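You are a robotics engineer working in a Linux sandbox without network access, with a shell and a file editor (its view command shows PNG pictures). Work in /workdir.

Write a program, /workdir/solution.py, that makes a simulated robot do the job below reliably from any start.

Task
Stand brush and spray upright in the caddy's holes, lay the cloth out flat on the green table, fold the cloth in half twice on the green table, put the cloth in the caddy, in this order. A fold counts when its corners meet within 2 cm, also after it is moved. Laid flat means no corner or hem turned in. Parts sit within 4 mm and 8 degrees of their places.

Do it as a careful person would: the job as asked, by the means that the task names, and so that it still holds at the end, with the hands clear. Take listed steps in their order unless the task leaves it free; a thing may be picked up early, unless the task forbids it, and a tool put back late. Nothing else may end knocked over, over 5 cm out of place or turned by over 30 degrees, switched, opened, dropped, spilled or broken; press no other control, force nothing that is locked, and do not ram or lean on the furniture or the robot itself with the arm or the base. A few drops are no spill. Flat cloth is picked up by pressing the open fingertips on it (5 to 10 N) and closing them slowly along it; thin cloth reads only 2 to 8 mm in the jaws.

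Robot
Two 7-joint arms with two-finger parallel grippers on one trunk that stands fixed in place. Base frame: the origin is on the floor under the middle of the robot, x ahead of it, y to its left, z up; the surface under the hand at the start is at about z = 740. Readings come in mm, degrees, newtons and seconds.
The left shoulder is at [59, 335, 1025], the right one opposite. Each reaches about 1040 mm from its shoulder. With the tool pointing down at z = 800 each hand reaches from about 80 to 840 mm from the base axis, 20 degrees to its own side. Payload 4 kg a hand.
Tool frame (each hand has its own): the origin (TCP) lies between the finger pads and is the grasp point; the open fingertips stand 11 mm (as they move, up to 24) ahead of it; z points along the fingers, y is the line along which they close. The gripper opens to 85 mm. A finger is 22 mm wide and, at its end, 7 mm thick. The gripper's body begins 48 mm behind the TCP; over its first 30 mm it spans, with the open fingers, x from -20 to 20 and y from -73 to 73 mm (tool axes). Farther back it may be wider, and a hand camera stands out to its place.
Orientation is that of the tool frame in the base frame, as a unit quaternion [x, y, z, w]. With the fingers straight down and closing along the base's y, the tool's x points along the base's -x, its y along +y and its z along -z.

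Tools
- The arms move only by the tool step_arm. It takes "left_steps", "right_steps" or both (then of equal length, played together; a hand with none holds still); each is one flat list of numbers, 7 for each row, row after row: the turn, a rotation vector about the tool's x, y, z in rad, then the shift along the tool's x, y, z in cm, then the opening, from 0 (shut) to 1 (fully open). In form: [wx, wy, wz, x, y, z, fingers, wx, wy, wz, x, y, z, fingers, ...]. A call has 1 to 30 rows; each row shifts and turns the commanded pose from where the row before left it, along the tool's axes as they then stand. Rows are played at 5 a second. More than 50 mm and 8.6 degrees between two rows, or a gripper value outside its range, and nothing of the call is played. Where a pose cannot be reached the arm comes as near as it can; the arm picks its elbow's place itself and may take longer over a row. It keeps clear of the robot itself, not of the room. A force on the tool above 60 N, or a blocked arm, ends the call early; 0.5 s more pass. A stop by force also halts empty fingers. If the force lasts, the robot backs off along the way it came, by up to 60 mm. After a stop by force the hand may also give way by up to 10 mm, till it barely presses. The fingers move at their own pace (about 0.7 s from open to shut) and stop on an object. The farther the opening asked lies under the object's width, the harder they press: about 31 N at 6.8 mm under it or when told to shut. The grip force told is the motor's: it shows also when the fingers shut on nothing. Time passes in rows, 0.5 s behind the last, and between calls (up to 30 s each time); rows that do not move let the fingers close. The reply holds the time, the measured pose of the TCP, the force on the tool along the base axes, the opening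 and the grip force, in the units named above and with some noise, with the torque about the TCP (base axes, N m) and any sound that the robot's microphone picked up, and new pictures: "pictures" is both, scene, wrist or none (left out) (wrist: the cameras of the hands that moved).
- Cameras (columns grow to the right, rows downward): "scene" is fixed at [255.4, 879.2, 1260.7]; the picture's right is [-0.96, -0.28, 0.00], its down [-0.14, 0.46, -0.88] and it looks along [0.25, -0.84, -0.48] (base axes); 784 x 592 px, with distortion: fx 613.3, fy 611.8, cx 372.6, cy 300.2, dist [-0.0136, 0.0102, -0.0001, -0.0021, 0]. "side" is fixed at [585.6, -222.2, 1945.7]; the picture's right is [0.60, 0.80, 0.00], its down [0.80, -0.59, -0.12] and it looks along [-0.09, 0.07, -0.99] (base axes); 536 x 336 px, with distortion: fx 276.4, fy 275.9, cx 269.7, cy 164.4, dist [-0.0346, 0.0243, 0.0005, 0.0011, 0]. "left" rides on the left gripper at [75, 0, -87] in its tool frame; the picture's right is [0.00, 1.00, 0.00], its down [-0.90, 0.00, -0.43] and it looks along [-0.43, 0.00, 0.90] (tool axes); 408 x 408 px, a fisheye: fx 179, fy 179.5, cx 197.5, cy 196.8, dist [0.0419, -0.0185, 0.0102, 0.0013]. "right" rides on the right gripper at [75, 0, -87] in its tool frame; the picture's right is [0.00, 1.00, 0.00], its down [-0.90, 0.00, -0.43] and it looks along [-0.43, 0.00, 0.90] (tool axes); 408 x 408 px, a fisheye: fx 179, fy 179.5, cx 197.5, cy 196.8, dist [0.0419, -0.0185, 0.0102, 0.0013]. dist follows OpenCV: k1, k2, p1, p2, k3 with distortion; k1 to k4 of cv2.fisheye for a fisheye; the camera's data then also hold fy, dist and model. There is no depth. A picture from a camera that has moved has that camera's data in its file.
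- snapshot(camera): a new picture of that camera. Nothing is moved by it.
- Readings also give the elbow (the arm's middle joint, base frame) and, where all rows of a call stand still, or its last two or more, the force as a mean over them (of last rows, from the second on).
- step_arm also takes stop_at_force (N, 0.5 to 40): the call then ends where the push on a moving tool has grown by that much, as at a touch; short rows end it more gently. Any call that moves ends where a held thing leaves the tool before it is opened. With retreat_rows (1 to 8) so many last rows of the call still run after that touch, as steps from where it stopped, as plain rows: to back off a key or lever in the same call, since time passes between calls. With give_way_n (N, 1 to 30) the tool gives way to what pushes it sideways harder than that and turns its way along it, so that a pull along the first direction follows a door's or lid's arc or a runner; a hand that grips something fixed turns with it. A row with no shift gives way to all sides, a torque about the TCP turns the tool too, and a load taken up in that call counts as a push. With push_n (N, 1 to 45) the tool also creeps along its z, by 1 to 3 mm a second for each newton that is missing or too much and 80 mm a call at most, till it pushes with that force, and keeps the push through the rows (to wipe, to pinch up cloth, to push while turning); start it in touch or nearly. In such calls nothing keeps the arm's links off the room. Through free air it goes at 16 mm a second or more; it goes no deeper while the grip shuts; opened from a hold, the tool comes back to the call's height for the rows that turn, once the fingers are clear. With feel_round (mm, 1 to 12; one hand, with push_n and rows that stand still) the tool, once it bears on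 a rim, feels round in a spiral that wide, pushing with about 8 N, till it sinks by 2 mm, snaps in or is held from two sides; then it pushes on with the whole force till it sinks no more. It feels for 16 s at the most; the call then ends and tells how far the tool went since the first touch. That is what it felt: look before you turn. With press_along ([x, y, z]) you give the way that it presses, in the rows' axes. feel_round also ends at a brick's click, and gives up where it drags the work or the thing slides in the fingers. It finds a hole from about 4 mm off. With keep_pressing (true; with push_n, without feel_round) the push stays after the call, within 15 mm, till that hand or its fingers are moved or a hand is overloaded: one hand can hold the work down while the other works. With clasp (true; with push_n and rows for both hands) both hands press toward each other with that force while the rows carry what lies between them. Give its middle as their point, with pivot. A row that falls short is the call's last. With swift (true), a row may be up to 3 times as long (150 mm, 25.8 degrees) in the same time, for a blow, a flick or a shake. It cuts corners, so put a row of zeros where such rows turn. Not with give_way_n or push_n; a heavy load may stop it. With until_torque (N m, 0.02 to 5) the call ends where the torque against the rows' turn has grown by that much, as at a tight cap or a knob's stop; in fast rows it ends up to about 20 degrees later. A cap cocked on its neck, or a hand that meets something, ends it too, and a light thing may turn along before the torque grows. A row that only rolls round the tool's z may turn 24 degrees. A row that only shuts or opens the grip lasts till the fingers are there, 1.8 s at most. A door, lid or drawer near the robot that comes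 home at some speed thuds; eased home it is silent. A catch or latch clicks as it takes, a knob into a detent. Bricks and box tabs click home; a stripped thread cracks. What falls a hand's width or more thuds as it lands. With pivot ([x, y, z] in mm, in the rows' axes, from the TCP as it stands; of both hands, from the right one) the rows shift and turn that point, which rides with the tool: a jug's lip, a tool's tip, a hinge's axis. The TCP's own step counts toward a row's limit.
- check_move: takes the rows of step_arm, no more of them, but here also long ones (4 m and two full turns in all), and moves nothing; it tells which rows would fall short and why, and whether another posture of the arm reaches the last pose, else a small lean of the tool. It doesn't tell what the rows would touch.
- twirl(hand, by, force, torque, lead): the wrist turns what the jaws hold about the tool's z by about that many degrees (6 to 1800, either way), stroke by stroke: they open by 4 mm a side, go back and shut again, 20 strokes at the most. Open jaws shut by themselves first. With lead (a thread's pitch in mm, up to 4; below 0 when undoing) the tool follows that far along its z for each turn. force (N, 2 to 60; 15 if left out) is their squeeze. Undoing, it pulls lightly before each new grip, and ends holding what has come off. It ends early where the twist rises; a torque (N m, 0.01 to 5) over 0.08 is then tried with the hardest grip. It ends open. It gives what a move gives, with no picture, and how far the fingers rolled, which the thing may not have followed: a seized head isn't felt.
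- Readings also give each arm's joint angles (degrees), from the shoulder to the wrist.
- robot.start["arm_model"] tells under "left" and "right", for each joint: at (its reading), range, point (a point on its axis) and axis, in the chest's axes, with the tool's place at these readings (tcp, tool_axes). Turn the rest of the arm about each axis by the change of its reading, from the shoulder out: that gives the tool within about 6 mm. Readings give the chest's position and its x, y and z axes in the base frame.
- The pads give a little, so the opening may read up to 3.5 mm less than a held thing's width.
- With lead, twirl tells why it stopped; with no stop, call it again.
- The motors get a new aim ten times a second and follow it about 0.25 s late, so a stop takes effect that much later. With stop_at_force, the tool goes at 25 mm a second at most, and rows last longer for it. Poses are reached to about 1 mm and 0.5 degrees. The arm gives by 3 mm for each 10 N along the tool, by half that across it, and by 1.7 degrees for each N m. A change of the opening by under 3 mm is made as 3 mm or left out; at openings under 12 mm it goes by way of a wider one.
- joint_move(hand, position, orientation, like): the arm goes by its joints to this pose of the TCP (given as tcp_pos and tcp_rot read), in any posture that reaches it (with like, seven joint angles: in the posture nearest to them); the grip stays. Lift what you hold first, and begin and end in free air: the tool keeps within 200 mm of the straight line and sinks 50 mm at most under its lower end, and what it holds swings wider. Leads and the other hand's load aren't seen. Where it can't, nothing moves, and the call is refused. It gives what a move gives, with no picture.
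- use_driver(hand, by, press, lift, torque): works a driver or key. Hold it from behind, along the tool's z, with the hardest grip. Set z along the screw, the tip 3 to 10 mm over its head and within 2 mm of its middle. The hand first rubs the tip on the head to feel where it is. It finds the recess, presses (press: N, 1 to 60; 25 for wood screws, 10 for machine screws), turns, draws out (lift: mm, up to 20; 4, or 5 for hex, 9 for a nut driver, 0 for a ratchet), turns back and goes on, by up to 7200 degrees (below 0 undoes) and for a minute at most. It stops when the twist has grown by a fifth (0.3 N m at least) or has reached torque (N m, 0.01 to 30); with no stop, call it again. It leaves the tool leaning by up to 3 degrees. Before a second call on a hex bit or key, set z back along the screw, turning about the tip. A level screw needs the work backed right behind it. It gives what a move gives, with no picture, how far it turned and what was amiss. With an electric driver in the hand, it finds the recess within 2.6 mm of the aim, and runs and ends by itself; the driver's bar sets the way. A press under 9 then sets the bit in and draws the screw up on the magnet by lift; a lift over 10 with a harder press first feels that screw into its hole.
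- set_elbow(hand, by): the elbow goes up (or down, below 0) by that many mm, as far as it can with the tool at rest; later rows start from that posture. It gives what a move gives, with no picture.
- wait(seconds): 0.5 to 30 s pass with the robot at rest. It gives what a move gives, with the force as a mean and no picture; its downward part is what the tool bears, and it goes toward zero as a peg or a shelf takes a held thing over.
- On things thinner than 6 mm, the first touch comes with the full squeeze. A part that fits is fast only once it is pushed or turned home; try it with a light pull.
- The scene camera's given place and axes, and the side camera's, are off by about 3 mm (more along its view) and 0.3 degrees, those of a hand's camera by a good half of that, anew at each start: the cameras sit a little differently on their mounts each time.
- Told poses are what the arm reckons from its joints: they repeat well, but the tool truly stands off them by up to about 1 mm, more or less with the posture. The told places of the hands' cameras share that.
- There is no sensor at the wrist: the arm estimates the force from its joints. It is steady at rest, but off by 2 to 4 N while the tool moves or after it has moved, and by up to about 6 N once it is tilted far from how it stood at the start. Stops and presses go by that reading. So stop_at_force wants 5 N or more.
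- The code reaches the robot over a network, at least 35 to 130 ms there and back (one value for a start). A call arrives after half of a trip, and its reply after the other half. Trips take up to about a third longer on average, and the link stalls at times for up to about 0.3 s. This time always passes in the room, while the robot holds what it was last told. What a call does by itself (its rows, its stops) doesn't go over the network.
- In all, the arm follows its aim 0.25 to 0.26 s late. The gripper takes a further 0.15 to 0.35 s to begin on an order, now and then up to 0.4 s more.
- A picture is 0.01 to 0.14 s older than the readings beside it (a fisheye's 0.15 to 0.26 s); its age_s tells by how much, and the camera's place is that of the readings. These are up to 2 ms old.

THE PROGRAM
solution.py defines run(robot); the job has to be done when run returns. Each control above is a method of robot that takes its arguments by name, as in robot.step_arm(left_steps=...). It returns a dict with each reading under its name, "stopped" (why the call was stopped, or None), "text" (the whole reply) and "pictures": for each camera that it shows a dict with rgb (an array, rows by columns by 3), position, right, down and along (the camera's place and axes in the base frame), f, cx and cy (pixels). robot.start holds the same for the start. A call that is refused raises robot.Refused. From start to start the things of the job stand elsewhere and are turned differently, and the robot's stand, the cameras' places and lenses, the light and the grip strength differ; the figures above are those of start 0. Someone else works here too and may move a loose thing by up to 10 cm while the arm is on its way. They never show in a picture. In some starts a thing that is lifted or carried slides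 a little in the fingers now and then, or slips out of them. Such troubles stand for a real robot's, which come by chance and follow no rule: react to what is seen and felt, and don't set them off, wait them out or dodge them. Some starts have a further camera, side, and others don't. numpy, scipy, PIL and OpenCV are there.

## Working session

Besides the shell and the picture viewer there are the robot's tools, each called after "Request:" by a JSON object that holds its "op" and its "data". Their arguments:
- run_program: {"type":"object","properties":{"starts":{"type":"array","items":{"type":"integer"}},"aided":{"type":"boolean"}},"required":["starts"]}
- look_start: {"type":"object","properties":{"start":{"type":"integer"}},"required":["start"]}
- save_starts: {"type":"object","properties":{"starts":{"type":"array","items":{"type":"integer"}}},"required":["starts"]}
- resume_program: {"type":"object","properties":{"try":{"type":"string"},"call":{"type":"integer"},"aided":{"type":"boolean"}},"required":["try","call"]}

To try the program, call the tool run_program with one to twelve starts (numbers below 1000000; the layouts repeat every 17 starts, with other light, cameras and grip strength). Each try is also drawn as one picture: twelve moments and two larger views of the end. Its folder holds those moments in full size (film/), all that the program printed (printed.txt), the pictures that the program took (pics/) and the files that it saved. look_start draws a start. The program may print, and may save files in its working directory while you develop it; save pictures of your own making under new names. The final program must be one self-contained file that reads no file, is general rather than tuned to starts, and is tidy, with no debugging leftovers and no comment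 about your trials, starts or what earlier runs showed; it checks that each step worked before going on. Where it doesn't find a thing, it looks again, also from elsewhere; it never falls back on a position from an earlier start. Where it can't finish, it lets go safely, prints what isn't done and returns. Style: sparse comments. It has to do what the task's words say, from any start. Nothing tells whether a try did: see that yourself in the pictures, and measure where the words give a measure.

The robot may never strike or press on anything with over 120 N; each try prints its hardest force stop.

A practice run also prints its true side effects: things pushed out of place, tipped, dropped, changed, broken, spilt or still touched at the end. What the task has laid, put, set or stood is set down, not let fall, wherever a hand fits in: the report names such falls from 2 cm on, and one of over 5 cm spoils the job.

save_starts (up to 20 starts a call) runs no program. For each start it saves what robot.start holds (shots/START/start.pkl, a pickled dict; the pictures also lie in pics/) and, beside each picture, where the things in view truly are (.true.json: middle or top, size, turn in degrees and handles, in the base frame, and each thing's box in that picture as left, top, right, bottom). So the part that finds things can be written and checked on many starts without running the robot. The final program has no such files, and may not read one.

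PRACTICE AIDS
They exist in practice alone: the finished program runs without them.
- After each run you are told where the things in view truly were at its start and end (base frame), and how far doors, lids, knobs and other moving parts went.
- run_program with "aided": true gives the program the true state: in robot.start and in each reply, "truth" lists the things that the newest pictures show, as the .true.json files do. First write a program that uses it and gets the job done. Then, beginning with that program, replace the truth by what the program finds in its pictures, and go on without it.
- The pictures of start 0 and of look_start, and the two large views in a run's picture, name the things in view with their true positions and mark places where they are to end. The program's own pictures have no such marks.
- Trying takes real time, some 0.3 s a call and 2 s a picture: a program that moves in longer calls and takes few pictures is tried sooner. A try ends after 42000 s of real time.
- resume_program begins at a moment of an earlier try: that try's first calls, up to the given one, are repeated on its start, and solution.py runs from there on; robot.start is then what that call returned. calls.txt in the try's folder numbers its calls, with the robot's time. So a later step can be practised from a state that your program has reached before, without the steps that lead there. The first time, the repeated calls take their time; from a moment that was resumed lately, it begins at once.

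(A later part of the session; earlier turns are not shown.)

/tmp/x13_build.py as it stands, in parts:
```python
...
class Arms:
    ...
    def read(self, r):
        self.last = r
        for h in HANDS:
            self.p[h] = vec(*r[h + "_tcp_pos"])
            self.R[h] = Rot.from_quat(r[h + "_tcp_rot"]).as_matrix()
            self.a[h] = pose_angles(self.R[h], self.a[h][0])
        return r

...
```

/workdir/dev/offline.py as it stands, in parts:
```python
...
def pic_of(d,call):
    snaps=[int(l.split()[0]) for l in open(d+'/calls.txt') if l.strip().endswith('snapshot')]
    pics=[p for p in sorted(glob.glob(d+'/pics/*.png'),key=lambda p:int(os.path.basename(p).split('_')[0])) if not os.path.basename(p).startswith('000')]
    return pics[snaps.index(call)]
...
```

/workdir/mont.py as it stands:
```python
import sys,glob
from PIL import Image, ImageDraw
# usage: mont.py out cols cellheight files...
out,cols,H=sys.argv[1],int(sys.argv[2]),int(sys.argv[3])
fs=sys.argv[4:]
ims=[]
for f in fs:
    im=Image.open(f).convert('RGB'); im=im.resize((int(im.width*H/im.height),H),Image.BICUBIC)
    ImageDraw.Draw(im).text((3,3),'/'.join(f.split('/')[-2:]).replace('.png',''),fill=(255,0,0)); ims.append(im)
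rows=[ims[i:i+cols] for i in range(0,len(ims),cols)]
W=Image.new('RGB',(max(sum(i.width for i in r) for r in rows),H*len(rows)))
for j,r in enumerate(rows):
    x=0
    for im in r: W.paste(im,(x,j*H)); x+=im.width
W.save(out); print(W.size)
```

```bash
cd /workdir; python3 b3.py 049
```

```text
## 105 
 A0.22 st37 04first#50 weak 6.4:5 w4.0:20 05hang 06hang t366 07tentB#80 weak 3.6:2 w2.0:15 t263
 A0.75 st7 44,65,98|7,11,17 08relay-1#93 w2.4:20/2.4:20
 A0.93 st10 31,13,12|2,7,6 09wipe 31@-178
 A0.95 st6 6,9,14|0,7,9 10wipe 14@179
 A0.95 st5 6,8,12|2,7,10 camera [-2.3  0. ] true [ 0.3 -0.4] edge 0.2
 A0.94 st5 8,10,14|2,8,10 11slant#128 raised? 289.0/4.0 292.8/0.0 12wipe 29@89
 A0.95 st5 11,9,11|3,7,9 13slant#137 raised? 287.1/4.0 274.7/0.0 14halve#137 w2.4:20/2.4:21
 A0.48 st5 [146, 152, 311, 312] gaps[2, 8] 15quarter#149 16overhang#158 over 26 27:0 25:-3 <scoop 317> w2.4:21 depth 23.11 <down 17>
 A0.24 st2 [152, 154, 156, 157] gaps[5, 6, 7, 11, 11, 16] 17stow#170 18overhang#179 over 33 30:-1 27:-3 23:-6 30:2 <scoop 16> w4.0:20 <in 23>
 A0.24 st3 [152, 154, 156, 158] gaps[4, 5, 7, 8, 11, 14] 19end4#193 in hole? brush 0.40 ([528.0, -290.0, 801.0], 0) in hole? spray 0.44 ([527.0, -370.0, 800.0], 0) end real 3069.67 t 411.80 done 6
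## 106 
 A0.18 03first#39 weak 6.4:4 w3.2:21 04hang 05hang t339 06tentA#63 weak 3.6:2 w2.4:20 t252
 A0.76 st19 28,49,40|64,30,18 B8 07wipe 64@-90
 A0.78 st20 23,48,42|59,24,17 B8 08wipe 42@8
 A0.93 st18 sk39 8,2,-6|58,14,5 B11 09wipe 58@-91
 A0.93 st21 sk39 7,3,-4|55,10,6 B14 10relay1#97 w2.4:21/2.8:21
 A0.88 st7 36,32,42|-1,3,2 B7 11wipe 42@-1
 A0.97 st9 24,2,2|1,2,3 B8 12wipe 24@-1
 A0.98 st8 4,0,4|3,5,0 B7 13relay1#122 w2.4:20/2.4:20
 A0.95 st7 13,11,21|2,-1,2 14wipe 21@0
 A0.98 st7 8,1,2|5,1,-2 camera [3.1 2.4] true [2.2 4.1] edge 0.0
 A0.97 st8 11,4,3|6,2,1 15slant#149 raised? 9.7/0.0 4.1/0.0 16wipe 25@-90
 A0.98 st6 6,2,5|4,1,0 17slant#158 raised? 4.9/0.0 2.8/0.0 18halve#158 w2.4:21/2.4:21
 A0.50 st3 [156, 157, 314, 318] gaps[3, 4] 19quarter#170 20overhang#179 over 24 26:-4 23:-1 <scoop 316> w2.4:20 depth 18.77 <down 17>
 A0.25 st2 [156, 158, 158, 162] gaps[1, 3, 6, 7, 7, 8] 21stow#191 22overhang#200 over 28 22:7 20:-7 23:-1 22:6 <scoop 13> w4.3:12 <in 19>
 A0.25 st4 [152, 158, 159, 163] gaps[2, 3, 9, 10, 12, 13] 23end4#214 in hole? brush 0.39 ([528.0, -289.0, 801.0], 0) in hole? spray 0.35 ([528.0, -369.0, 800.0], 0) end real 3370.31 t 437.30 done 6
## 107 
 A0.20 03first#39 w3.1:19 04hang t304 05tentB#56 w1.7:19 t269
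 A0.80 st9 83,50,38|7,13,4 06relay-1#68 w2.9:20/2.4:20
 A0.83 st20 54,56,24|8,4,4 07wipe 54@-179
 A0.93 st16 4,18,22|11,5,4 08wipe 22@-177
 A0.96 st8 5,10,6|4,5,5 camera [1.6 1. ] true [1. 1.] edge 3.4
 A0.95 st7 7,11,8|4,5,4 09slant#102 raised? 1.2/2.0 8.6/10.0 10wipe 23@91
 A0.95 st4 9,7,6|1,6,10 11slant#111 raised? -0.0/2.0 5.8/6.0 12halve#111 w2.4:20/2.4:19
 A0.49 st4 [156, 156, 312, 313] gaps[2, 6] 13quarter#124 14overhang#133 over 15 18:-18 18:-16 <scoop 312> w3.1:19 depth 19.02 <down 23>
 A0.24 st2 [155, 155, 156, 157] gaps[6, 8, 9, 9, 12, 14] 15stow#146 16overhang#155 over 23 25:-4 18:-6 22:11 21:7 <scoop 17> weak 5.3:4 w4.3:19 <in 21>
 A0.25 st2 [155, 157, 159, 161] gaps[5, 6, 10, 10, 12, 13] 17end4#170 in hole? brush 0.44 ([478.0, -389.0, 801.0], 0) in hole? spray 0.51 ([478.0, -470.0, 800.0], 0) end real 2489.15 t 346.80 done 6
## 108 
 A0.16 03first#38 w4.6:27 04hang 05hang t350 06tentA#64 07hang t345 08tentB#77 w1.5:28 t249
 A0.77 st6 95,64,45|4,4,8 09relay-1#89 w2.3:28/2.3:27
 A0.82 st7 54,55,53|1,1,3 10wipe 53@176
 A0.96 st4 sk19 18,11,3|2,1,3 11wipe 18@177
 A0.97 st3 4,7,6|2,2,2 camera [2.1 1.9] true [2. 2.] edge 1.7
 A0.96 st4 4,10,6|3,3,2 12slant#123 raised? 6.1/5.0 1.4/0.0 13halve#123 w2.3:27/2.3:27
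 A0.50 st5 [155, 157, 316, 320] gaps[6, 11] 14quarter#136 15overhang#145 over 27 23:-14 21:-8 <scoop 317> w2.7:17 depth 18.46 <down 32>
 A0.25 st2 [157, 157, 158, 160] gaps[3, 7, 7, 8, 10, 10] 16stow#158 17overhang#167 over 25 23:6 19:-4 21:10 24:8 <scoop 14> w4.2:27 <in 23> JM
 A0.25 st3 [156, 157, 159, 160] gaps[3, 4, 6, 10, 10, 12] 18end4#183 in hole? brush 0.50 ([478.0, -291.0, 801.0], 0) in hole? spray 0.57 ([477.0, -370.0, 800.0], 0) end real 2965.16 t 373.10 done 6
## 109 
 A0.18 03first#39 w3.5:22 04hang 05hang t335 06tentB#65 w1.7:23 t260 !#73LOST
 A0.83 st11 24,42,86|4,5,11 07relay-1#77 w2.9:22/9.6:22
 A0.83 st10 53,53,57|-3,-1,-2 08wipe 57@-173
 A0.97 st8 18,8,2|-1,0,-2 09wipe 18@-174
 A0.99 st4 -4,2,5|1,-1,1 camera [2.  1.9] true [3.  0.2] edge 1.4
 A0.99 st4 -4,3,6|0,0,2 10slant#112 raised? 317.6/6.0 288.9/1.0 11wipe 21@93
 A0.99 st5 -1,2,2|3,-1,-3 12slant#121 raised? 315.1/5.0 280.7/0.0 13wipe 21@4
 A0.99 st6 -4,3,8|3,2,-2 14slant#130 raised? 303.4/5.0 256.4/0.0 15halve#130 weak 3.2:3 w2.3:22/2.3:22
 A0.51 st4 [151, 156, 318, 321] gaps[5, 8] 16quarter#143 17overhang#152 over 24 18:-4 26:-1 <scoop 319> w2.3:22 depth 18.65 <down 13>
 A0.25 st4 [158, 158, 160, 163] gaps[4, 7, 7, 9, 10, 15] 18stow#164 19overhang#173 over 28 23:-7 25:3 24:-2 26:-4 <scoop 14> weak 4.9:6 w4.3:23 <in 18>
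 A0.25 st6 [153, 160, 162, 164] gaps[3, 9, 10, 10, 11, 15] 20end4#188 in hole? brush 0.49 ([528.0, -290.0, 801.0], 0) in hole? spray 0.54 ([529.0, -370.0, 800.0], 0) end real 2836.01 t 407.60 done 6
## 110 
 A0.21 st42 03first#38 w1.6:38 04hang t372 05tentA#55 w1.9:38 t255
 A0.91 st14 sk26 14,20,30|3,8,9 B8 06wipe 30@2
 A0.97 st7 8,6,3|6,6,1 B8 07relay1#74 w2.4:38/2.4:37
 A0.82 st9 48,53,48|2,7,-5 B7 08wipe 48@2
 A0.93 st7 sk36 35,11,4|7,6,1 B7 09wipe 35@0
 A0.97 st7 0,4,5|7,6,-1 B8 10relay1#100 w2.4:37/2.4:37
 A0.94 st10 18,11,15|6,7,-3 B6 11wipe 18@0
 A0.96 st7 sk22 0,6,13|11,7,-4 B8 12wipe 13@1
 A0.98 st6 2,4,1|8,3,-5 B8 13relay1#125 w2.4:37/2.4:37
 A0.89 st7 32,29,33|3,4,-1 B6 14wipe 33@0
 A0.98 st6 5,2,3|7,4,-3 B7 15relay1#143 w8.4:32/2.4:37
 A0.91 st17 48,20,20|3,2,1 B7 16wipe 48@0
 A0.95 st11 13,7,13|9,6,-3 B6 17wipe 13@0
 A0.95 st14 20,8,11|9,5,-4 B6 18wipe 20@179
 A0.96 st14 18,6,11|7,3,-4 B7 19first#175 w2.4:38 20hang t356 21tentB#193 w1.1:37 t260 !#200LOST
 A0.23 st29 gaps[17, 22] 22first#204 w3.2:37 23hang t301 24tentA#220 w2.7:37 t263
 A0.89 st8 23,24,30|6,9,18 25wipe 30@-6
 A0.94 st8 21,6,-2|6,9,15 26wipe 21@-5
 A0.96 st6 5,5,1|10,6,4 camera [3.7 0.4] true [ 5.7 -1.9] edge 1.6
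 A0.95 st5 4,7,3|12,8,5 27slant#255 raised? 45.7/3.0 64.1/9.0 28wipe 31@86
 A0.96 st6 8,7,-1|2,7,6 29slant#264 raised? 89.1/0.0 60.8/7.0 30wipe 21@85
 A0.96 st6 8,10,0|-1,5,7 31slant#273 raised? 83.7/0.0 64.6/7.0 32wipe 18@-94
 A0.96 st7 6,8,0|3,5,7 33slant#282 raised? 12.4/0.0 57.0/7.0 34wipe 25@173
 A0.96 st9 sk22 14,9,0|1,6,8 35wipe 14@-6
 A0.97 st6 1,6,4|7,6,4 36slant#298 raised? 32.3/2.0 74.7/8.0 37halve#298 w2.4:38/2.4:38
 A0.50 st6 [153, 158, 315, 318] gaps[7, 11] 38quarter#310 39overhang#319 over 29 21:-7 25:5 <scoop 316> w2.4:37 depth 16.15 <down 24>
 A0.25 st3 [153, 157, 157, 161] gaps[4, 6, 7, 10, 14, 16] 40stow#332 41overhang#341 over 27 22:1 22:16 25:7 21:2 <scoop 18> weak 4.9:4 w4.1:38 <in 26> JM
 A0.24 st3 [151, 154, 157, 162] gaps[4, 4, 5, 9, 11, 13] 42end4#358 in hole? brush 0.49 ([477.0, -290.0, 801.0], 0) in hole? spray 0.69 ([477.0, -370.0, 800.0], 0) end real 5348.39 t 744.50 done 6
## 111 
 A0.22 st33 03first#36 weak 4.4:4 w4.1:33 04hang 05hang t328 06tentB#62 w2.4:32 t257
 A0.59 st17 [206, 238, 244, 303] 07first#74 w2.0:32 08hang t338 09tentA#90 weak 3.1:9 w2.7:32 t270
 A0.79 st31 31,51,91|5,7,46 B14 10relay-1#103 weak 3.7:3 w2.4:32/2.7:28
 A0.82 st12 59,52,43|3,5,4 11wipe 59@178
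 A0.95 st15 sk20 1,6,21|12,4,5 B7 12wipe 21@-179
 A0.97 st8 2,2,7|5,4,3 camera [0.3 4.3] true [0.6 4.6] edge -0.1
 A0.96 st8 4,4,8|7,5,5 13slant#138 raised? 262.0/0.0 251.7/0.0 14wipe 24@-91
 A0.96 st6 5,3,11|3,6,11 15slant#147 raised? 265.8/0.0 242.4/0.0 16halve#147 w2.4:32/2.4:32
 A0.52 st14 [156, 164, 313, 316] gaps[15, 30] 17first#160 weak 4.4:9 w3.7:32 18hang t301 19tentB#179 w2.4:32 t270
 A0.60 st29 119,99,149|3,3,14 B27 20first#191 w3.1:32 21hang t352 22tentA#207 weak 4.1:4 w2.4:22 t238
 A0.82 st23 13,24,14|59,31,49 B28 23wipe 59@-91
 A0.83 st21 9,21,17|57,28,46 B28 24relay1#227 weak 6.5:7 w2.7:5/3.7:33
 A0.71 st21 104,79,94|7,4,7 B28 25wipe 104@-1
 A0.83 st18 80,38,37|9,8,3 B25 26relay1#246 w6.8:10/3.7:32
 A0.72 st19 105,80,92|5,6,3 B25 27wipe 105@0
 A0.83 st16 73,39,46|9,7,5 B24 28relay1#264 weak 4.1:9 w2.7:32/3.7:32
 A0.69 st20 116,91,95|7,4,2 B27 29end0#276 TROUBLE cap end real 5743.75 t 654.50 done 2
## 112 
 A0.18 03first#37 weak 4.0:6 w3.6:25 04hang t320 05tentA#54 weak 2.3:9 w2.3:35 t269
 A0.35 st45 [51, 188, 296, 341] 06first#67 w2.3:12 07hang 08hang 09hang t341 10tentB#102 w2.0:36 t254
 A0.69 st10 89,65,63|41,41,25 B10 11wipe 89@9
 A0.71 st10 72,55,59|44,42,21 B8 12wipe 72@6
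 A0.72 st16 71,55,59|44,42,20 B7 13wipe 59@11
 A0.74 st41 73,41,4|48,46,83 B47 14wipe 83@-91
 A0.74 st23 77,38,37|43,41,70 B45 15wipe 70@-86
 A0.75 st24 71,34,31|41,44,68 B47 16wipe 41@-75
 A0.76 st24 70,35,32|41,41,66 B47 17wipe 32@8
 A0.78 st34 69,13,-1|50,44,81 B36 18wipe 44@-81
 A0.77 st36 75,13,14|46,39,82 B48 19wipe 39@97
 A0.77 st40 73,12,20|45,45,82 B51 20first#177 w2.3:35 21hang t385 22tentA#193 23hang t350 24tentB#206 w2.3:35 t270
 A0.73 st13 103,73,71|4,5,20 B13 25relay-1#218 w2.3:36/2.3:36
 A0.88 st7 50,37,21|-3,2,0 26wipe 50@179
 A0.89 st7 41,33,21|-4,2,3 27wipe 41@178
 A0.89 st8 39,34,21|-5,1,2 28relay1#243 w2.3:35/2.0:35
 A0.91 st7 26,28,30|-3,0,-3 29wipe 30@1
 A0.97 st5 10,7,5|2,3,-3 camera [ 2.5 -0.8] true [ 2.4 -2. ] edge -1.2 JM
 A0.97 st6 11,7,4|2,4,-1 30slant#272 raised? 5.0/2.0 1.9/0.0 31halve#272 w2.3:35/2.3:35
 A0.50 st3 [155, 156, 317, 320] gaps[4, 8] 32quarter#284 33overhang#293 over 28 22:1 25:-4 <scoop 318> w2.3:36 depth 17.66 <down 19>
 A0.25 st4 [154, 155, 160, 163] gaps[4, 6, 6, 9, 10, 13] 34stow#306 35overhang#315 over 30 21:-4 25:1 21:8 20:-6 <scoop 13> w4.3:10 <in 19> JM
 A0.24 st2 [152, 155, 156, 162] gaps[5, 6, 7, 9, 10, 14] 36end4#331 in hole? brush 0.58 ([478.0, -289.0, 801.0], 0) in hole? spray 0.68 ([478.0, -371.0, 800.0], 0) end real 5470.01 t 723.70 done 6
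## 113 
 A0.18 03first#38 w2.1:25 04hang t363 05tentB#56 w0.3:25 06hang t322 07tentA#73 w2.1:25 t237
 A0.83 st15 24,43,58|2,3,35 B8 08wipe 58@-14
 A0.95 st6 sk22 17,8,6|5,7,8 09wipe 17@-10
 A0.96 st6 sk18 6,5,7|8,9,6 camera [2.5 1.6] true [2.2 1.3] edge 0.6
 A0.95 st6 sk18 7,7,8|9,9,6 10slant#108 raised? -19.9/0.0 8.1/6.0 11wipe 28@77
 A0.96 st7 sk22 8,7,5|7,6,5 12slant#117 raised? -20.5/0.0 8.8/8.0 13halve#117 w2.4:25/2.4:25
 A0.49 st4 [150, 156, 312, 324] gaps[9, 13] 14quarter#129 15overhang#138 over 25 15:6 24:-9 <scoop 323> w2.4:25 depth 16.24 <down 21>
 A0.25 st4 [151, 158, 160, 161] gaps[5, 5, 8, 14, 15, 18] 16stow#150 17overhang#159 over 27 18:-3 22:-2 17:9 19:-4 <scoop 17> w3.9:25 <in 39>
 A0.25 st3 [153, 155, 157, 162] gaps[4, 7, 9, 11, 12, 17] 18end4#173 in hole? brush 0.46 ([578.0, -340.0, 801.0], 0) in hole? spray 0.47 ([578.0, -420.0, 800.0], 0) end real 2676.36 t 338.20 done 6
## 114 
 A0.19 03first#38 weak 6.3:9 w4.8:38 04hang 05hang t340 06tentA#65 w2.4:37 t241
 A0.75 st34 25,73,70|3,16,62 07wipe 70@-6
 A0.94 st6 10,5,11|5,11,12 camera [-0.2 -0.9] true [-0.6 -1. ] edge -1.4
 A0.94 st6 11,6,11|6,13,13 08wipe 13@87
 A0.96 st4 9,7,6|5,8,3 09slant#100 raised? 5.5/0.0 5.4/4.0 10halve#100 w2.4:37/2.4:37
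 A0.50 st6 [151, 152, 313, 324] gaps[13, 13] 11quarter#112 12overhang#121 over 24 27:-1 17:7 <scoop 326> w2.4:37 depth 18.78 <down 29>
 A0.25 st3 [153, 157, 158, 161] gaps[4, 12, 13, 14, 14, 17] 13stow#134 14overhang#143 over 25 20:8 23:-3 18:-2 24:2 <scoop 13> w3.9:37 <in 40> JM
 A0.25 st3 [155, 156, 159, 164] gaps[3, 10, 12, 13, 16, 16] 15end4#159 in hole? brush 0.27 ([478.0, -291.0, 801.0], 0) in hole? spray 0.43 ([477.0, -370.0, 800.0], 0) end real 2482.01 t 314.40 done 6
## 115 
 A0.18 03first#37 w4.1:24 04hang 05hang 06hang 07hang t345 08tentB#81 w2.4:24 t251
 A0.75 st32 65,64,123|5,2,33 B37 09wipe 123@-15
 A0.75 st30 65,61,122|12,6,31 B36 10wipe 65@-9
 A0.75 st30 66,56,124|12,11,26 B36 11wipe 56@-14
 A0.75 st32 60,57,125|11,10,31 B37 12wipe 31@81 JM
 A0.76 st30 60,62,122|9,7,-1 B37 13relay1#123 w8.8:15/2.7:25
 A0.82 st12 54,49,64|1,4,1 14wipe 64@-7
 A0.83 st12 57,49,57|3,4,-1 15wipe 57@-8
 A0.82 st7 55,49,59|3,4,1 16relay-1#148 w7.7:13/2.4:25
 A0.92 st10 29,20,41|3,2,2 B9 17wipe 41@-177
 A0.98 st7 16,2,4|2,1,2 B9 18wipe 16@-177
 A0.98 st11 11,4,6|2,1,1 B7 19relay1#173 w7.1:13/2.4:24
 A0.96 st9 16,4,11|9,4,7 B6 20wipe 16@-3
 A0.97 st6 0,3,14|11,3,4 21wipe 14@0
 A0.98 st6 1,1,2|12,4,3 B6 camera [2.4 0.9] true [-0.9 -1. ] edge -1.7
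 A0.97 st6 1,1,3|14,6,5 B6 22wipe 14@88
 A0.97 st6 4,4,3|8,3,5 23slant#214 raised? 17.5/19.0 2.8/0.0 24wipe 27@-91
 A0.98 st5 1,2,6|5,2,5 25slant#223 raised? 14.8/13.0 1.4/0.0 26wipe 20@177
 A0.97 st6 5,3,7|5,3,5 27slant#232 raised? 14.3/14.0 1.6/0.0 28halve#232 weak 2.7:3 2.7:3 w2.4:25/2.4:25
 A0.50 st3 [156, 156, 312, 320] gaps[4, 23] 29quarter#245 30overhang#254 over 25 21:1 21:-6 <scoop 312> w2.4:24 depth 17.49 <down 24>
 A0.24 st3 [146, 157, 159, 161] gaps[4, 10, 11, 18, 20, 22] 31stow#266 32overhang#275 over 27 23:16 20:18 20:-4 17:12 <scoop 20> weak 5.6:2 w4.4:25 <in 18>
 A0.24 st5 [142, 152, 154, 159] gaps[4, 6, 7, 16, 17, 20] 33end4#290 in hole? brush 0.38 ([528.0, -340.0, 801.0], 0) in hole? spray 0.45 ([528.0, -420.0, 800.0], 0) end real 4515.67 t 598.50 done 6
## 116 
 A0.20 03first#36 w9.2:31 04hang 05hang 06hang 07hang t315 08tentA#80
 A0.34 st96 [29, 66, 345, 355] 09first#84 w2.4:42 10hang t341 11tentB#101 w1.9:41 t259
 A0.71 st36 68,73,114|4,28,12 B16 12relay-1#113 w2.4:41/2.4:42
 A0.81 st5 59,56,52|3,5,1 13wipe 59@-177
 A0.93 st7 16,17,16|7,5,3 14wipe 16@-179
 A0.94 st7 14,15,16|5,5,3 15wipe 16@-177
 A0.95 st11 15,10,4|7,3,2 camera [4.8 1. ] true [3.1 0.4] edge -1.1
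 A0.95 st8 16,12,6|7,5,3 16slant#155 raised? 233.2/5.0 230.3/0.0 17wipe 35@1
 A0.93 st8 sk26 29,13,6|6,11,4 18relay1#162 weak 3.2:6 w2.4:41/2.7:10
 A0.82 st12 40,54,56|3,7,7 19wipe 56@3
 A0.94 st5 sk23 24,9,8|5,5,1 20wipe 24@1
 A0.97 st5 5,6,9|4,5,-1 21slant#190 raised? 4.7/2.0 5.5/5.0 22halve#190 w1.9:41/1.9:41
 A0.49 st4 [152, 155, 311, 321] gaps[6, 10] 23quarter#202 24overhang#211 over 25 18:11 25:1 <scoop 321> w2.4:41 depth 17.02 <down 19>
 A0.24 st3 [153, 155, 158, 163] gaps[3, 5, 5, 7, 8, 8] 25stow#224 26overhang#233 over 29 19:-5 21:-3 22:3 17:-9 <scoop 11> weak 4.9:8 w4.1:41 <in 27>
 A0.25 st3 [155, 156, 156, 163] gaps[4, 6, 7, 8, 10, 10] 27end4#248 in hole? brush 0.51 ([479.0, -340.0, 801.0], 0) in hole? spray 0.53 ([477.0, -420.0, 800.0], 0) end real 4309.86 t 536.70 done 6
```

```bash
cd /workdir; for d in runs/049_start*; do echo "--- $d"; grep -E "raised\?|stage\?.*(area 0\.[2-5])|TROUBLE|in hole|moved" $d/log.txt | grep -v "gaps \[.*[0-9][0-9][0-9]\. .* [0-9][0-9][0-9]\. [0-9][0-9][0-9]\. [0-9][0-9][0-9]\. [0-9][0-9][0-9]\.\]" | cut -c1-170; done
```

```text
--- runs/049_start105
   in hole? brush 0.63 ([528.0, -290.0, 801.0], 0)
   in hole? spray 0.41 ([527.0, -370.0, 800.0], 0)
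   stage? area 0.217 stray 37.3 skew 62.6 whole True [ 72.6  77.  228.4 232.4] gaps [ 32.  88. 114. 138. 199. 225.] open 0.23
   raised? 289.0/4.0 292.8/0.0
   raised? 287.1/4.0 274.7/0.0
   stage? area 0.481 stray 5.0 skew 3.9 whole True [146.2 152.4 311.4 311.6] gaps [  2.   8. 310. 311. 315. 316.] open 0.50
   stage? area 0.239 stray 2.1 skew 0.8 whole True [151.8 154.4 155.8 157.3] gaps [ 5.  6.  7. 11. 11. 16.] open 0.25
   stage? area 0.240 stray 2.8 skew 1.3 whole True [151.6 153.5 156.1 158. ] gaps [ 4.  5.  7.  8. 11. 14.] open 0.25
   in hole? brush 0.40 ([528.0, -290.0, 801.0], 0)
   in hole? spray 0.44 ([527.0, -370.0, 800.0], 0)
--- runs/049_start106
   in hole? brush 0.71 ([527.0, -289.0, 801.0], 0)
   in hole? spray 0.52 ([528.0, -369.0, 800.0], 0)
   raised? 9.7/0.0 4.1/0.0
   raised? 4.9/0.0 2.8/0.0
   stage? area 0.502 stray 3.2 skew 3.2 whole True [156.4 157.  313.7 318.2] gaps [  3.   4. 311. 312. 314. 315.] open 0.50
   stage? area 0.249 stray 2.3 skew 1.3 whole True [155.8 157.6 157.9 162. ] gaps [1. 3. 6. 7. 7. 8.] open 0.26
   stage? area 0.250 stray 3.5 skew 0.5 whole True [152.3 157.7 159.  162.6] gaps [ 2.  3.  9. 10. 12. 13.] open 0.26
   in hole? brush 0.39 ([528.0, -289.0, 801.0], 0)
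   in hole? spray 0.35 ([528.0, -369.0, 800.0], 0)
--- runs/049_start107
   in hole? brush 0.64 ([478.0, -389.0, 801.0], 0)
   in hole? spray 0.59 ([478.0, -470.0, 800.0], 0)
   raised? 1.2/2.0 8.6/10.0
   raised? -0.0/2.0 5.8/6.0
   stage? area 0.488 stray 4.0 skew 4.3 whole True [155.5 155.5 312.2 313.2] gaps [  2.   6. 314. 315. 316. 317.] open 0.51
   stage? area 0.244 stray 1.7 skew 1.7 whole True [154.7 155.  156.5 157.4] gaps [ 6.  8.  9.  9. 12. 14.] open 0.26
   stage? area 0.251 stray 2.4 skew 3.0 whole True [154.9 157.4 158.7 161.2] gaps [ 5.  6. 10. 10. 12. 13.] open 0.26
   in hole? brush 0.44 ([478.0, -389.0, 801.0], 0)
   in hole? spray 0.51 ([478.0, -470.0, 800.0], 0)
--- runs/049_start108
   in hole? brush 0.66 ([478.0, -291.0, 801.0], 0)
   in hole? spray 0.59 ([477.0, -370.0, 800.0], 0)
   raised? 6.1/5.0 1.4/0.0
   stage? area 0.496 stray 4.6 skew 3.4 whole True [155.  157.3 316.4 319.5] gaps [  6.  11. 311. 314. 316. 319.] open 0.50
   stage? area 0.248 stray 2.5 skew 2.5 whole True [156.8 157.4 157.6 160.2] gaps [ 3.  7.  7.  8. 10. 10.] open 0.26
   stage? area 0.249 stray 2.8 skew 1.3 whole True [155.7 156.8 158.6 160.1] gaps [ 3.  4.  6. 10. 10. 12.] open 0.26
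   in hole? brush 0.50 ([478.0, -291.0, 801.0], 0)
   in hole? spray 0.57 ([477.0, -370.0, 800.0], 0)
--- runs/049_start109
   in hole? brush 0.73 ([527.0, -290.0, 801.0], 0)
   in hole? spray 0.63 ([529.0, -370.0, 800.0], 0)
   raised? 317.6/6.0 288.9/1.0
   raised? 315.1/5.0 280.7/0.0
   raised? 303.4/5.0 256.4/0.0
   stage? area 0.505 stray 4.5 skew 3.0 whole True [151.4 155.8 317.5 320.7] gaps [  5.   8. 310. 312. 317. 319.] open 0.51
   stage? area 0.251 stray 3.8 skew 2.5 whole True [157.9 158.1 159.5 163.3] gaps [ 4.  7.  7.  9. 10. 15.] open 0.26
   stage? area 0.253 stray 5.9 skew 4.9 whole True [153.  159.6 161.5 163.9] gaps [ 3.  9. 10. 10. 11. 15.] open 0.27
   in hole? brush 0.49 ([528.0, -290.0, 801.0], 0)
   in hole? spray 0.54 ([529.0, -370.0, 800.0], 0)
--- runs/049_start110
   in hole? brush 0.64 ([477.0, -289.0, 801.0], 0)
   in hole? spray 0.61 ([477.0, -370.0, 800.0], 0)
   stage? area 0.215 stray 42.2 skew 35.1 whole True [ 97.  132.1 185.9 252. ] gaps [ 37.  58.  72. 190. 206. 259.] open 0.22
   stage? area 0.229 stray 29.4 skew 35.9 whole True [ 85.5 114.1 221.6 273.7] gaps [ 17.  22.  27. 223. 233. 239.] open 0.23
   raised? 45.7/3.0 64.1/9.0
   raised? 89.1/0.0 60.8/7.0
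   raised? 83.7/0.0 64.6/7.0
   raised? 12.4/0.0 57.0/7.0
   raised? 32.3/2.0 74.7/8.0
   stage? area 0.500 stray 6.2 skew 0.1 whole True [153.3 158.1 314.7 317.6] gaps [  7.  11. 310. 310. 317. 317.] open 0.50
   stage? area 0.247 stray 2.8 skew 3.1 whole True [153.3 157.  157.4 161.2] gaps [ 4.  6.  7. 10. 14. 16.] open 0.26
   stage? area 0.243 stray 2.6 skew 4.5 whole True [151.4 154.1 156.9 161.7] gaps [ 4.  4.  5.  9. 11. 13.] open 0.27
   in hole? brush 0.49 ([477.0, -290.0, 801.0], 0)
   in hole? spray 0.69 ([477.0, -370.0, 800.0], 0)
--- runs/049_start111
   in hole? brush 0.64 ([479.0, -290.0, 801.0], 0)
   in hole? spray 0.68 ([479.0, -369.0, 800.0], 0)
   stage? area 0.217 stray 33.0 skew 75.2 whole True [106.8 108.2 174.  208.7] gaps [ 27.  94. 120. 122. 198. 208.] open 0.22
   raised? 262.0/0.0 251.7/0.0
   raised? 265.8/0.0 242.4/0.0
   stage? area 0.520 stray 13.7 skew 12.1 whole True [156.  163.8 312.9 316.5] gaps [ 15.  30. 300. 315. 315. 330.] open 0.53
TROUBLE cap
--- runs/049_start112
   in hole? brush 0.71 ([478.0, -289.0, 801.0], 0)
   in hole? spray 0.69 ([478.0, -371.0, 800.0], 0)
   raised? 5.0/2.0 1.9/0.0
   stage? area 0.499 stray 3.3 skew 1.5 whole True [155.1 156.2 317.3 319.8] gaps [  4.   8. 311. 314. 315. 318.] open 0.50
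   stage? area 0.247 stray 3.7 skew 3.6 whole True [153.5 155.3 160.2 163.3] gaps [ 4.  6.  6.  9. 10. 13.] open 0.25
   stage? area 0.245 stray 1.9 skew 1.3 whole True [152.4 154.8 155.8 161.6] gaps [ 5.  6.  7.  9. 10. 14.] open 0.26
   in hole? brush 0.58 ([478.0, -289.0, 801.0], 0)
   in hole? spray 0.68 ([478.0, -371.0, 800.0], 0)
--- runs/049_start113
   in hole? brush 0.69 ([578.0, -340.0, 801.0], 0)
   in hole? spray 0.58 ([578.0, -420.0, 800.0], 0)
   raised? -19.9/0.0 8.1/6.0
   raised? -20.5/0.0 8.8/8.0
   stage? area 0.494 stray 4.3 skew 5.0 whole True [149.8 155.5 311.5 324.5] gaps [  9.  13. 304. 313. 315. 324.] open 0.51
   stage? area 0.249 stray 3.9 skew 0.0 whole True [150.8 158.1 160.5 161.1] gaps [ 5.  5.  8. 14. 15. 18.] open 0.26
   stage? area 0.246 stray 3.4 skew 4.5 whole True [153.3 154.6 156.6 161.6] gaps [ 4.  7.  9. 11. 12. 17.] open 0.26
   in hole? brush 0.46 ([578.0, -340.0, 801.0], 0)
   in hole? spray 0.47 ([578.0, -420.0, 800.0], 0)
--- runs/049_start114
   in hole? brush 0.70 ([478.0, -291.0, 801.0], 0)
   in hole? spray 0.54 ([477.0, -370.0, 800.0], 0)
   raised? 5.5/0.0 5.4/4.0
   stage? area 0.500 stray 6.1 skew 1.2 whole True [150.9 151.6 313.  323.7] gaps [ 13.  13. 304. 314. 316. 326.] open 0.51
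   stage? area 0.246 stray 2.6 skew 2.4 whole True [152.9 157.4 157.6 160.8] gaps [ 4. 12. 13. 14. 14. 17.] open 0.25
   stage? area 0.252 stray 2.9 skew 5.0 whole True [155.2 155.6 159.2 164.2] gaps [ 3. 10. 12. 13. 16. 16.] open 0.26
   in hole? brush 0.27 ([478.0, -291.0, 801.0], 0)
   in hole? spray 0.43 ([477.0, -370.0, 800.0], 0)
--- runs/049_start115
   in hole? brush 0.62 ([528.0, -340.0, 801.0], 0)
   in hole? spray 0.40 ([528.0, -420.0, 800.0], 0)
   raised? 17.5/19.0 2.8/0.0
   raised? 14.8/13.0 1.4/0.0
   raised? 14.3/14.0 1.6/0.0
   stage? area 0.498 stray 2.7 skew 2.7 whole True [156.1 156.3 312.  320.5] gaps [  4.  23. 300. 301. 312. 313.] open 0.51
   stage? area 0.244 stray 3.4 skew 0.4 whole True [145.6 157.1 158.8 160.7] gaps [ 4. 10. 11. 18. 20. 22.] open 0.25
   stage? area 0.237 stray 5.3 skew 5.2 whole True [142.3 152.5 154.  158.9] gaps [ 4.  6.  7. 16. 17. 20.] open 0.25
   in hole? brush 0.38 ([528.0, -340.0, 801.0], 0)
   in hole? spray 0.45 ([528.0, -420.0, 800.0], 0)
--- runs/049_start116
   in hole? brush 0.69 ([479.0, -340.0, 801.0], 0)
   in hole? spray 0.64 ([477.0, -420.0, 800.0], 0)
   stage? area 0.340 stray 96.2 skew 24.4 whole True [ 29.2  66.1 345.2 354.9] gaps [ 74. 165. 201. 234. 238. 370.] open 0.36
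   raised? 233.2/5.0 230.3/0.0
   raised? 4.7/2.0 5.5/5.0
   stage? area 0.491 stray 4.2 skew 3.8 whole True [152.5 154.9 310.8 321.4] gaps [  6.  10. 310. 315. 317. 322.] open 0.51
   stage? area 0.244 stray 3.3 skew 0.3 whole True [152.8 155.1 157.5 162.7] gaps [3. 5. 5. 7. 8. 8.] open 0.26
   stage? area 0.249 stray 2.8 skew 1.3 whole True [154.7 155.9 156.  162.8] gaps [ 4.  6.  7.  8. 10. 10.] open 0.25
   in hole? brush 0.51 ([479.0, -340.0, 801.0], 0)
   in hole? spray 0.53 ([477.0, -420.0, 800.0], 0)
```

```bash
cd /workdir; python3 mont.py /tmp/m.png 3 420 runs/049_start105/11_slant.png runs/049_start110/27_slant.png runs/049_start113/10_slant.png runs/049_start107/09_slant.png runs/049_start115/27_slant.png runs/049_start116/16_slant.png
python3 - <<'EOF'
exec(open('/workdir/dev/offline.py').read())
ims=[]
for d,c in (('049_start105',128),('049_start110',255),('049_start113',108),('049_start115',232)):
    ims.append(cv2.imread(pic_of('/workdir/runs/'+d,c)))
cv2.imwrite('/tmp/m2.png',np.hstack(ims))
EOF
```

```text
(1637, 840)
```

View /tmp/m.png

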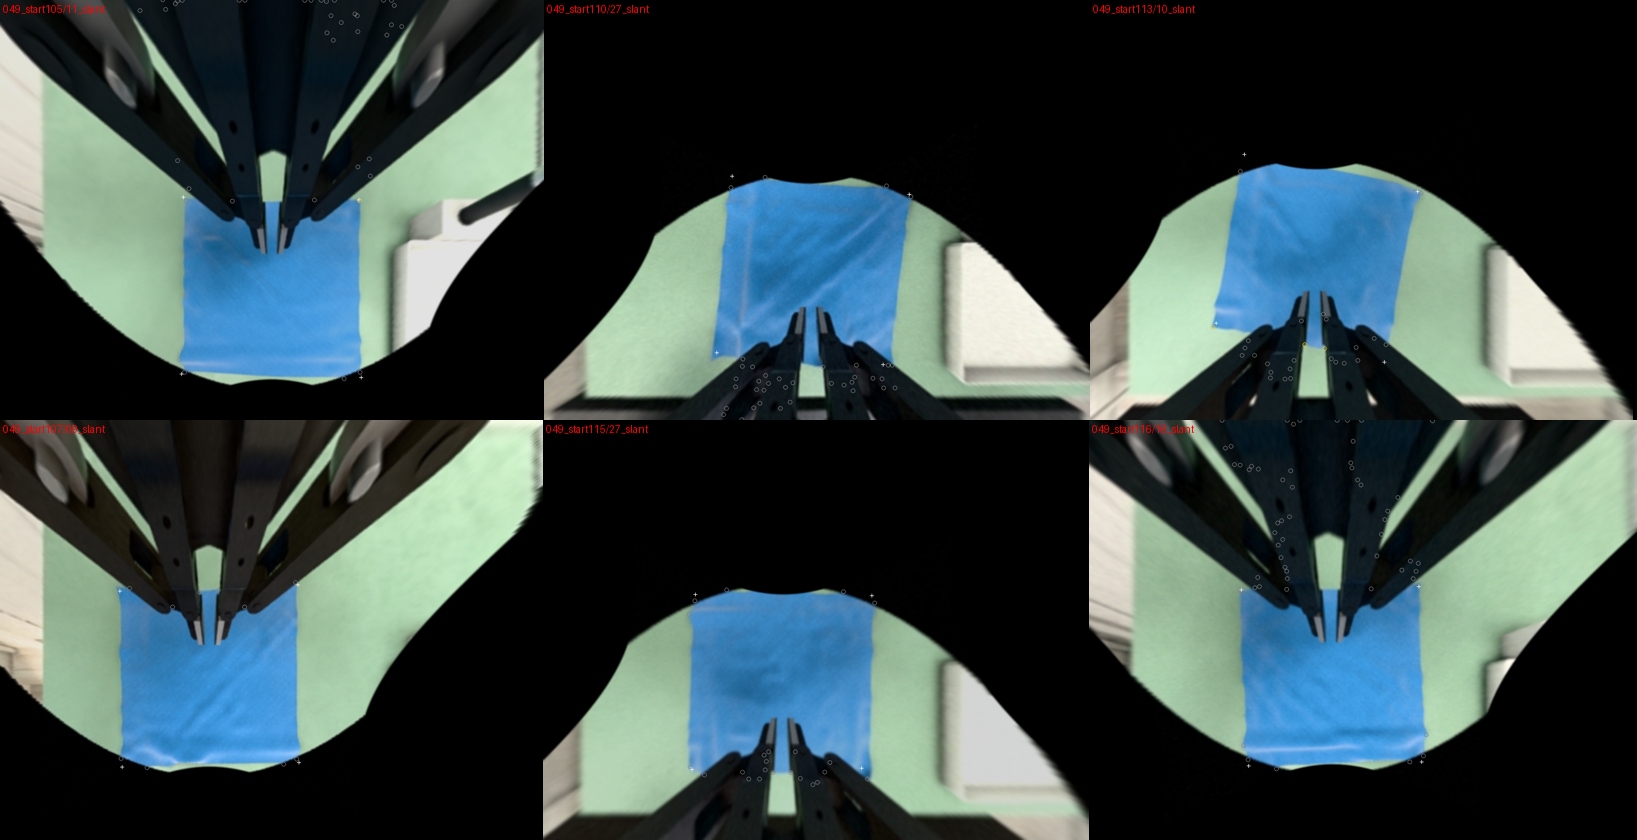

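View /tmp/m2.png

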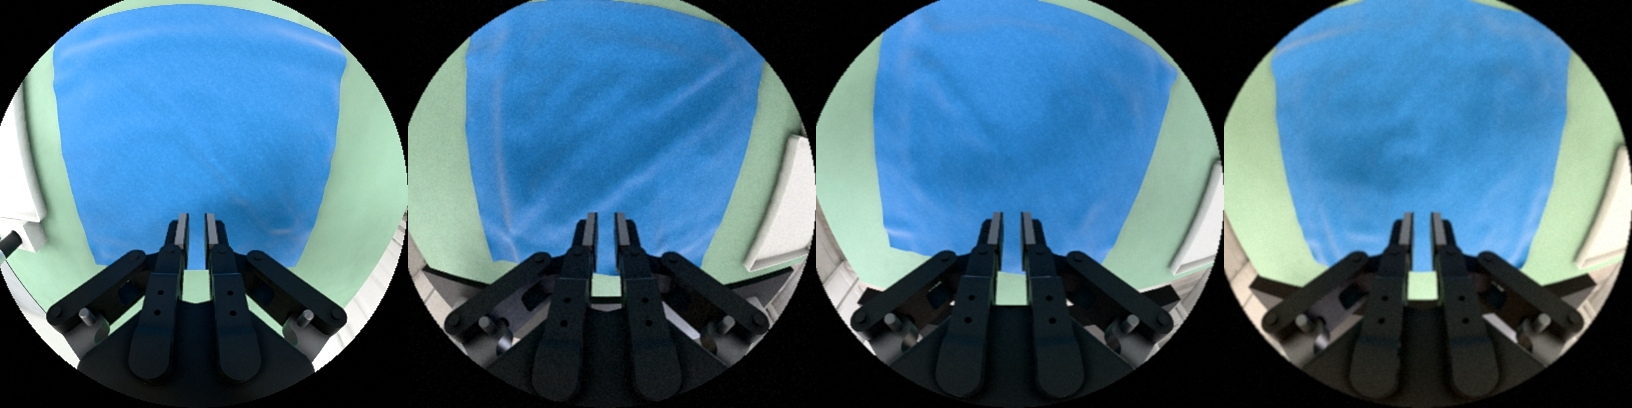

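```bash
cd /workdir; d=runs/049_start111; python3 mont.py /tmp/m.png 4 400 $d/14_wipe.png $d/16_halve.png $d/17_first.png $d/19_tentB.png $d/20_first.png $d/22_tentA.png $d/24_relay1.png $d/26_relay1.png; awk '/16 halve/,/17 first/' $d/log.txt | cut -c1-330
```

```text
(2060, 800)
== 16 halve call=147 t=321.9 real=2733 true [[580, 142, 741], [274, 147, 743], [264, -167, 742], [577, -161, 741]] top 750.0 open 0.98
     area 1.060 whole True [[ 264.4 -164.9] a90 r[309, 309] b3.9 w0.80] [[ 574.5 -158.3] a99 r[301, 309] b1.8 w0.69] [[578.6 143.6] a89 r[309, 305] b3.1 w0.91] [[275.4 146.4] a95 r[309, 309] b1.0 w0.86]
  #148 t=326.3  | l [364.2, -9.0, 849.8] F[1.1, 1.2, 0.0] w25.8 g0.1 j[32, 36, -24, 100, 18, 48, 20] | r [488.3, -158.5, 951.2] F[-0.6, -0.4, -0.2] w40.1 g0.1 j[25, 26, 5, 92, -2, 63, 48]
  #149 t=330.3  | l [281.8, -8.0, 872.0] F[1.6, 0.2, 0.2] w40.8 g0.0 j[55, 26, -2, 110, 1, 44, -58] | r [567.5, -7.7, 871.9] F[0.1, 0.6, -0.6] w40.1 g0.1 j[22, 50, -22, 65, 18, 68, 137]
  #151 t=331.7  | l [280.0, -9.0, 783.9] F[1.0, 0.7, -1.8] w40.8 g0.0 j[56, 36, -1, 114, 1, 30, -58] | r [565.9, -7.1, 784.3] F[0.3, 1.0, -0.7] w40.1 g0.0 j[23, 56, -19, 70, 19, 58, 136]
  #152 t=332.4  | l [281.5, -8.5, 766.5] F[-0.6, -0.9, -0.1] w40.8 g0.0 j[56, 38, -1, 114, 1, 28, -58] | r [567.1, -6.9, 765.6] F[0.4, -0.5, -1.0] w40.1 g0.1 j[23, 58, -19, 70, 19, 56, 135]
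  #153 t=341.0 {'push_n': 7} | l [281.8, -10.0, 765.2] F[-0.7, -0.7, 6.9] w9.9 g1.4 j[56, 38, -1, 114, 2, 27, -58] | r [568.6, -6.0, 765.9] F[-0.1, 1.1, 6.5] w9.5 g3.2 j[23, 58, -19, 70, 20, 55, 135]
  #154 t=342.8  | l [281.1, -9.1, 765.4] F[-0.1, -1.2, 1.5] w2.4 g32.6 j[56, 38, -1, 114, 2, 28, -59] | r [567.8, -6.5, 765.8] F[0.7, 1.1, 3.0] w2.4 g32.8 j[23, 58, -19, 70, 20, 55, 135]
   pinched 2.4:32 2.4:32
  #155 t=346.7  | l [220.6, 144.9, 938.0] F[1.1, -0.5, -1.7] w2.4 g33.0 j[38, 0, -11, 129, 0, 51, 42] | r [219.6, -144.2, 938.3] F[1.5, 1.6, -1.0] w2.4 g32.7 j[33, 1, -16, 128, 0, 51, 41]
  #156 t=351.4  | l [431.6, 142.8, 772.5] F[1.4, 1.0, -1.7] w2.4 g32.8 j[18, 55, -2, 82, -9, 72, 75] | r [433.5, -142.9, 773.4] F[0.1, 1.0, -1.0] w2.4 g32.3 j[17, 55, -5, 82, -6, 72, 72]
  #157 t=354.3  | l [458.3, 142.4, 819.6] F[1.0, 1.4, -1.6] w26.5 g0.2 j[18, 53, -2, 75, -8, 81, 74] | r [460.4, -142.9, 822.0] F[-0.7, 1.0, -1.8] w26.5 g0.1 j[16, 53, -6, 74, -5, 81, 72]
  #158 t=358.1  | l [284.9, -0.3, 1072.9] F[0.6, 0.5, 0.4] w85.3 g0.1 j[79, 13, 30, 88, -6, 81, -49] | r [400.4, -330.7, 1038.9] F[0.3, 0.1, -1.2] w26.5 g0.2 j[-7, 6, -7, 102, 0, 73, 120]
   stage? area 0.520 stray 13.7 skew 12.1 whole True [156.  163.8 312.9 316.5] gaps [ 15.  30. 300. 315. 315. 330.] open 0.53
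== 17 first call=160 t=358.1 real=2957 true [[292, -164, 741], [279, 151, 741], [277, 166, 742], [266, -149, 741]] top 754.0 open 0.53
```

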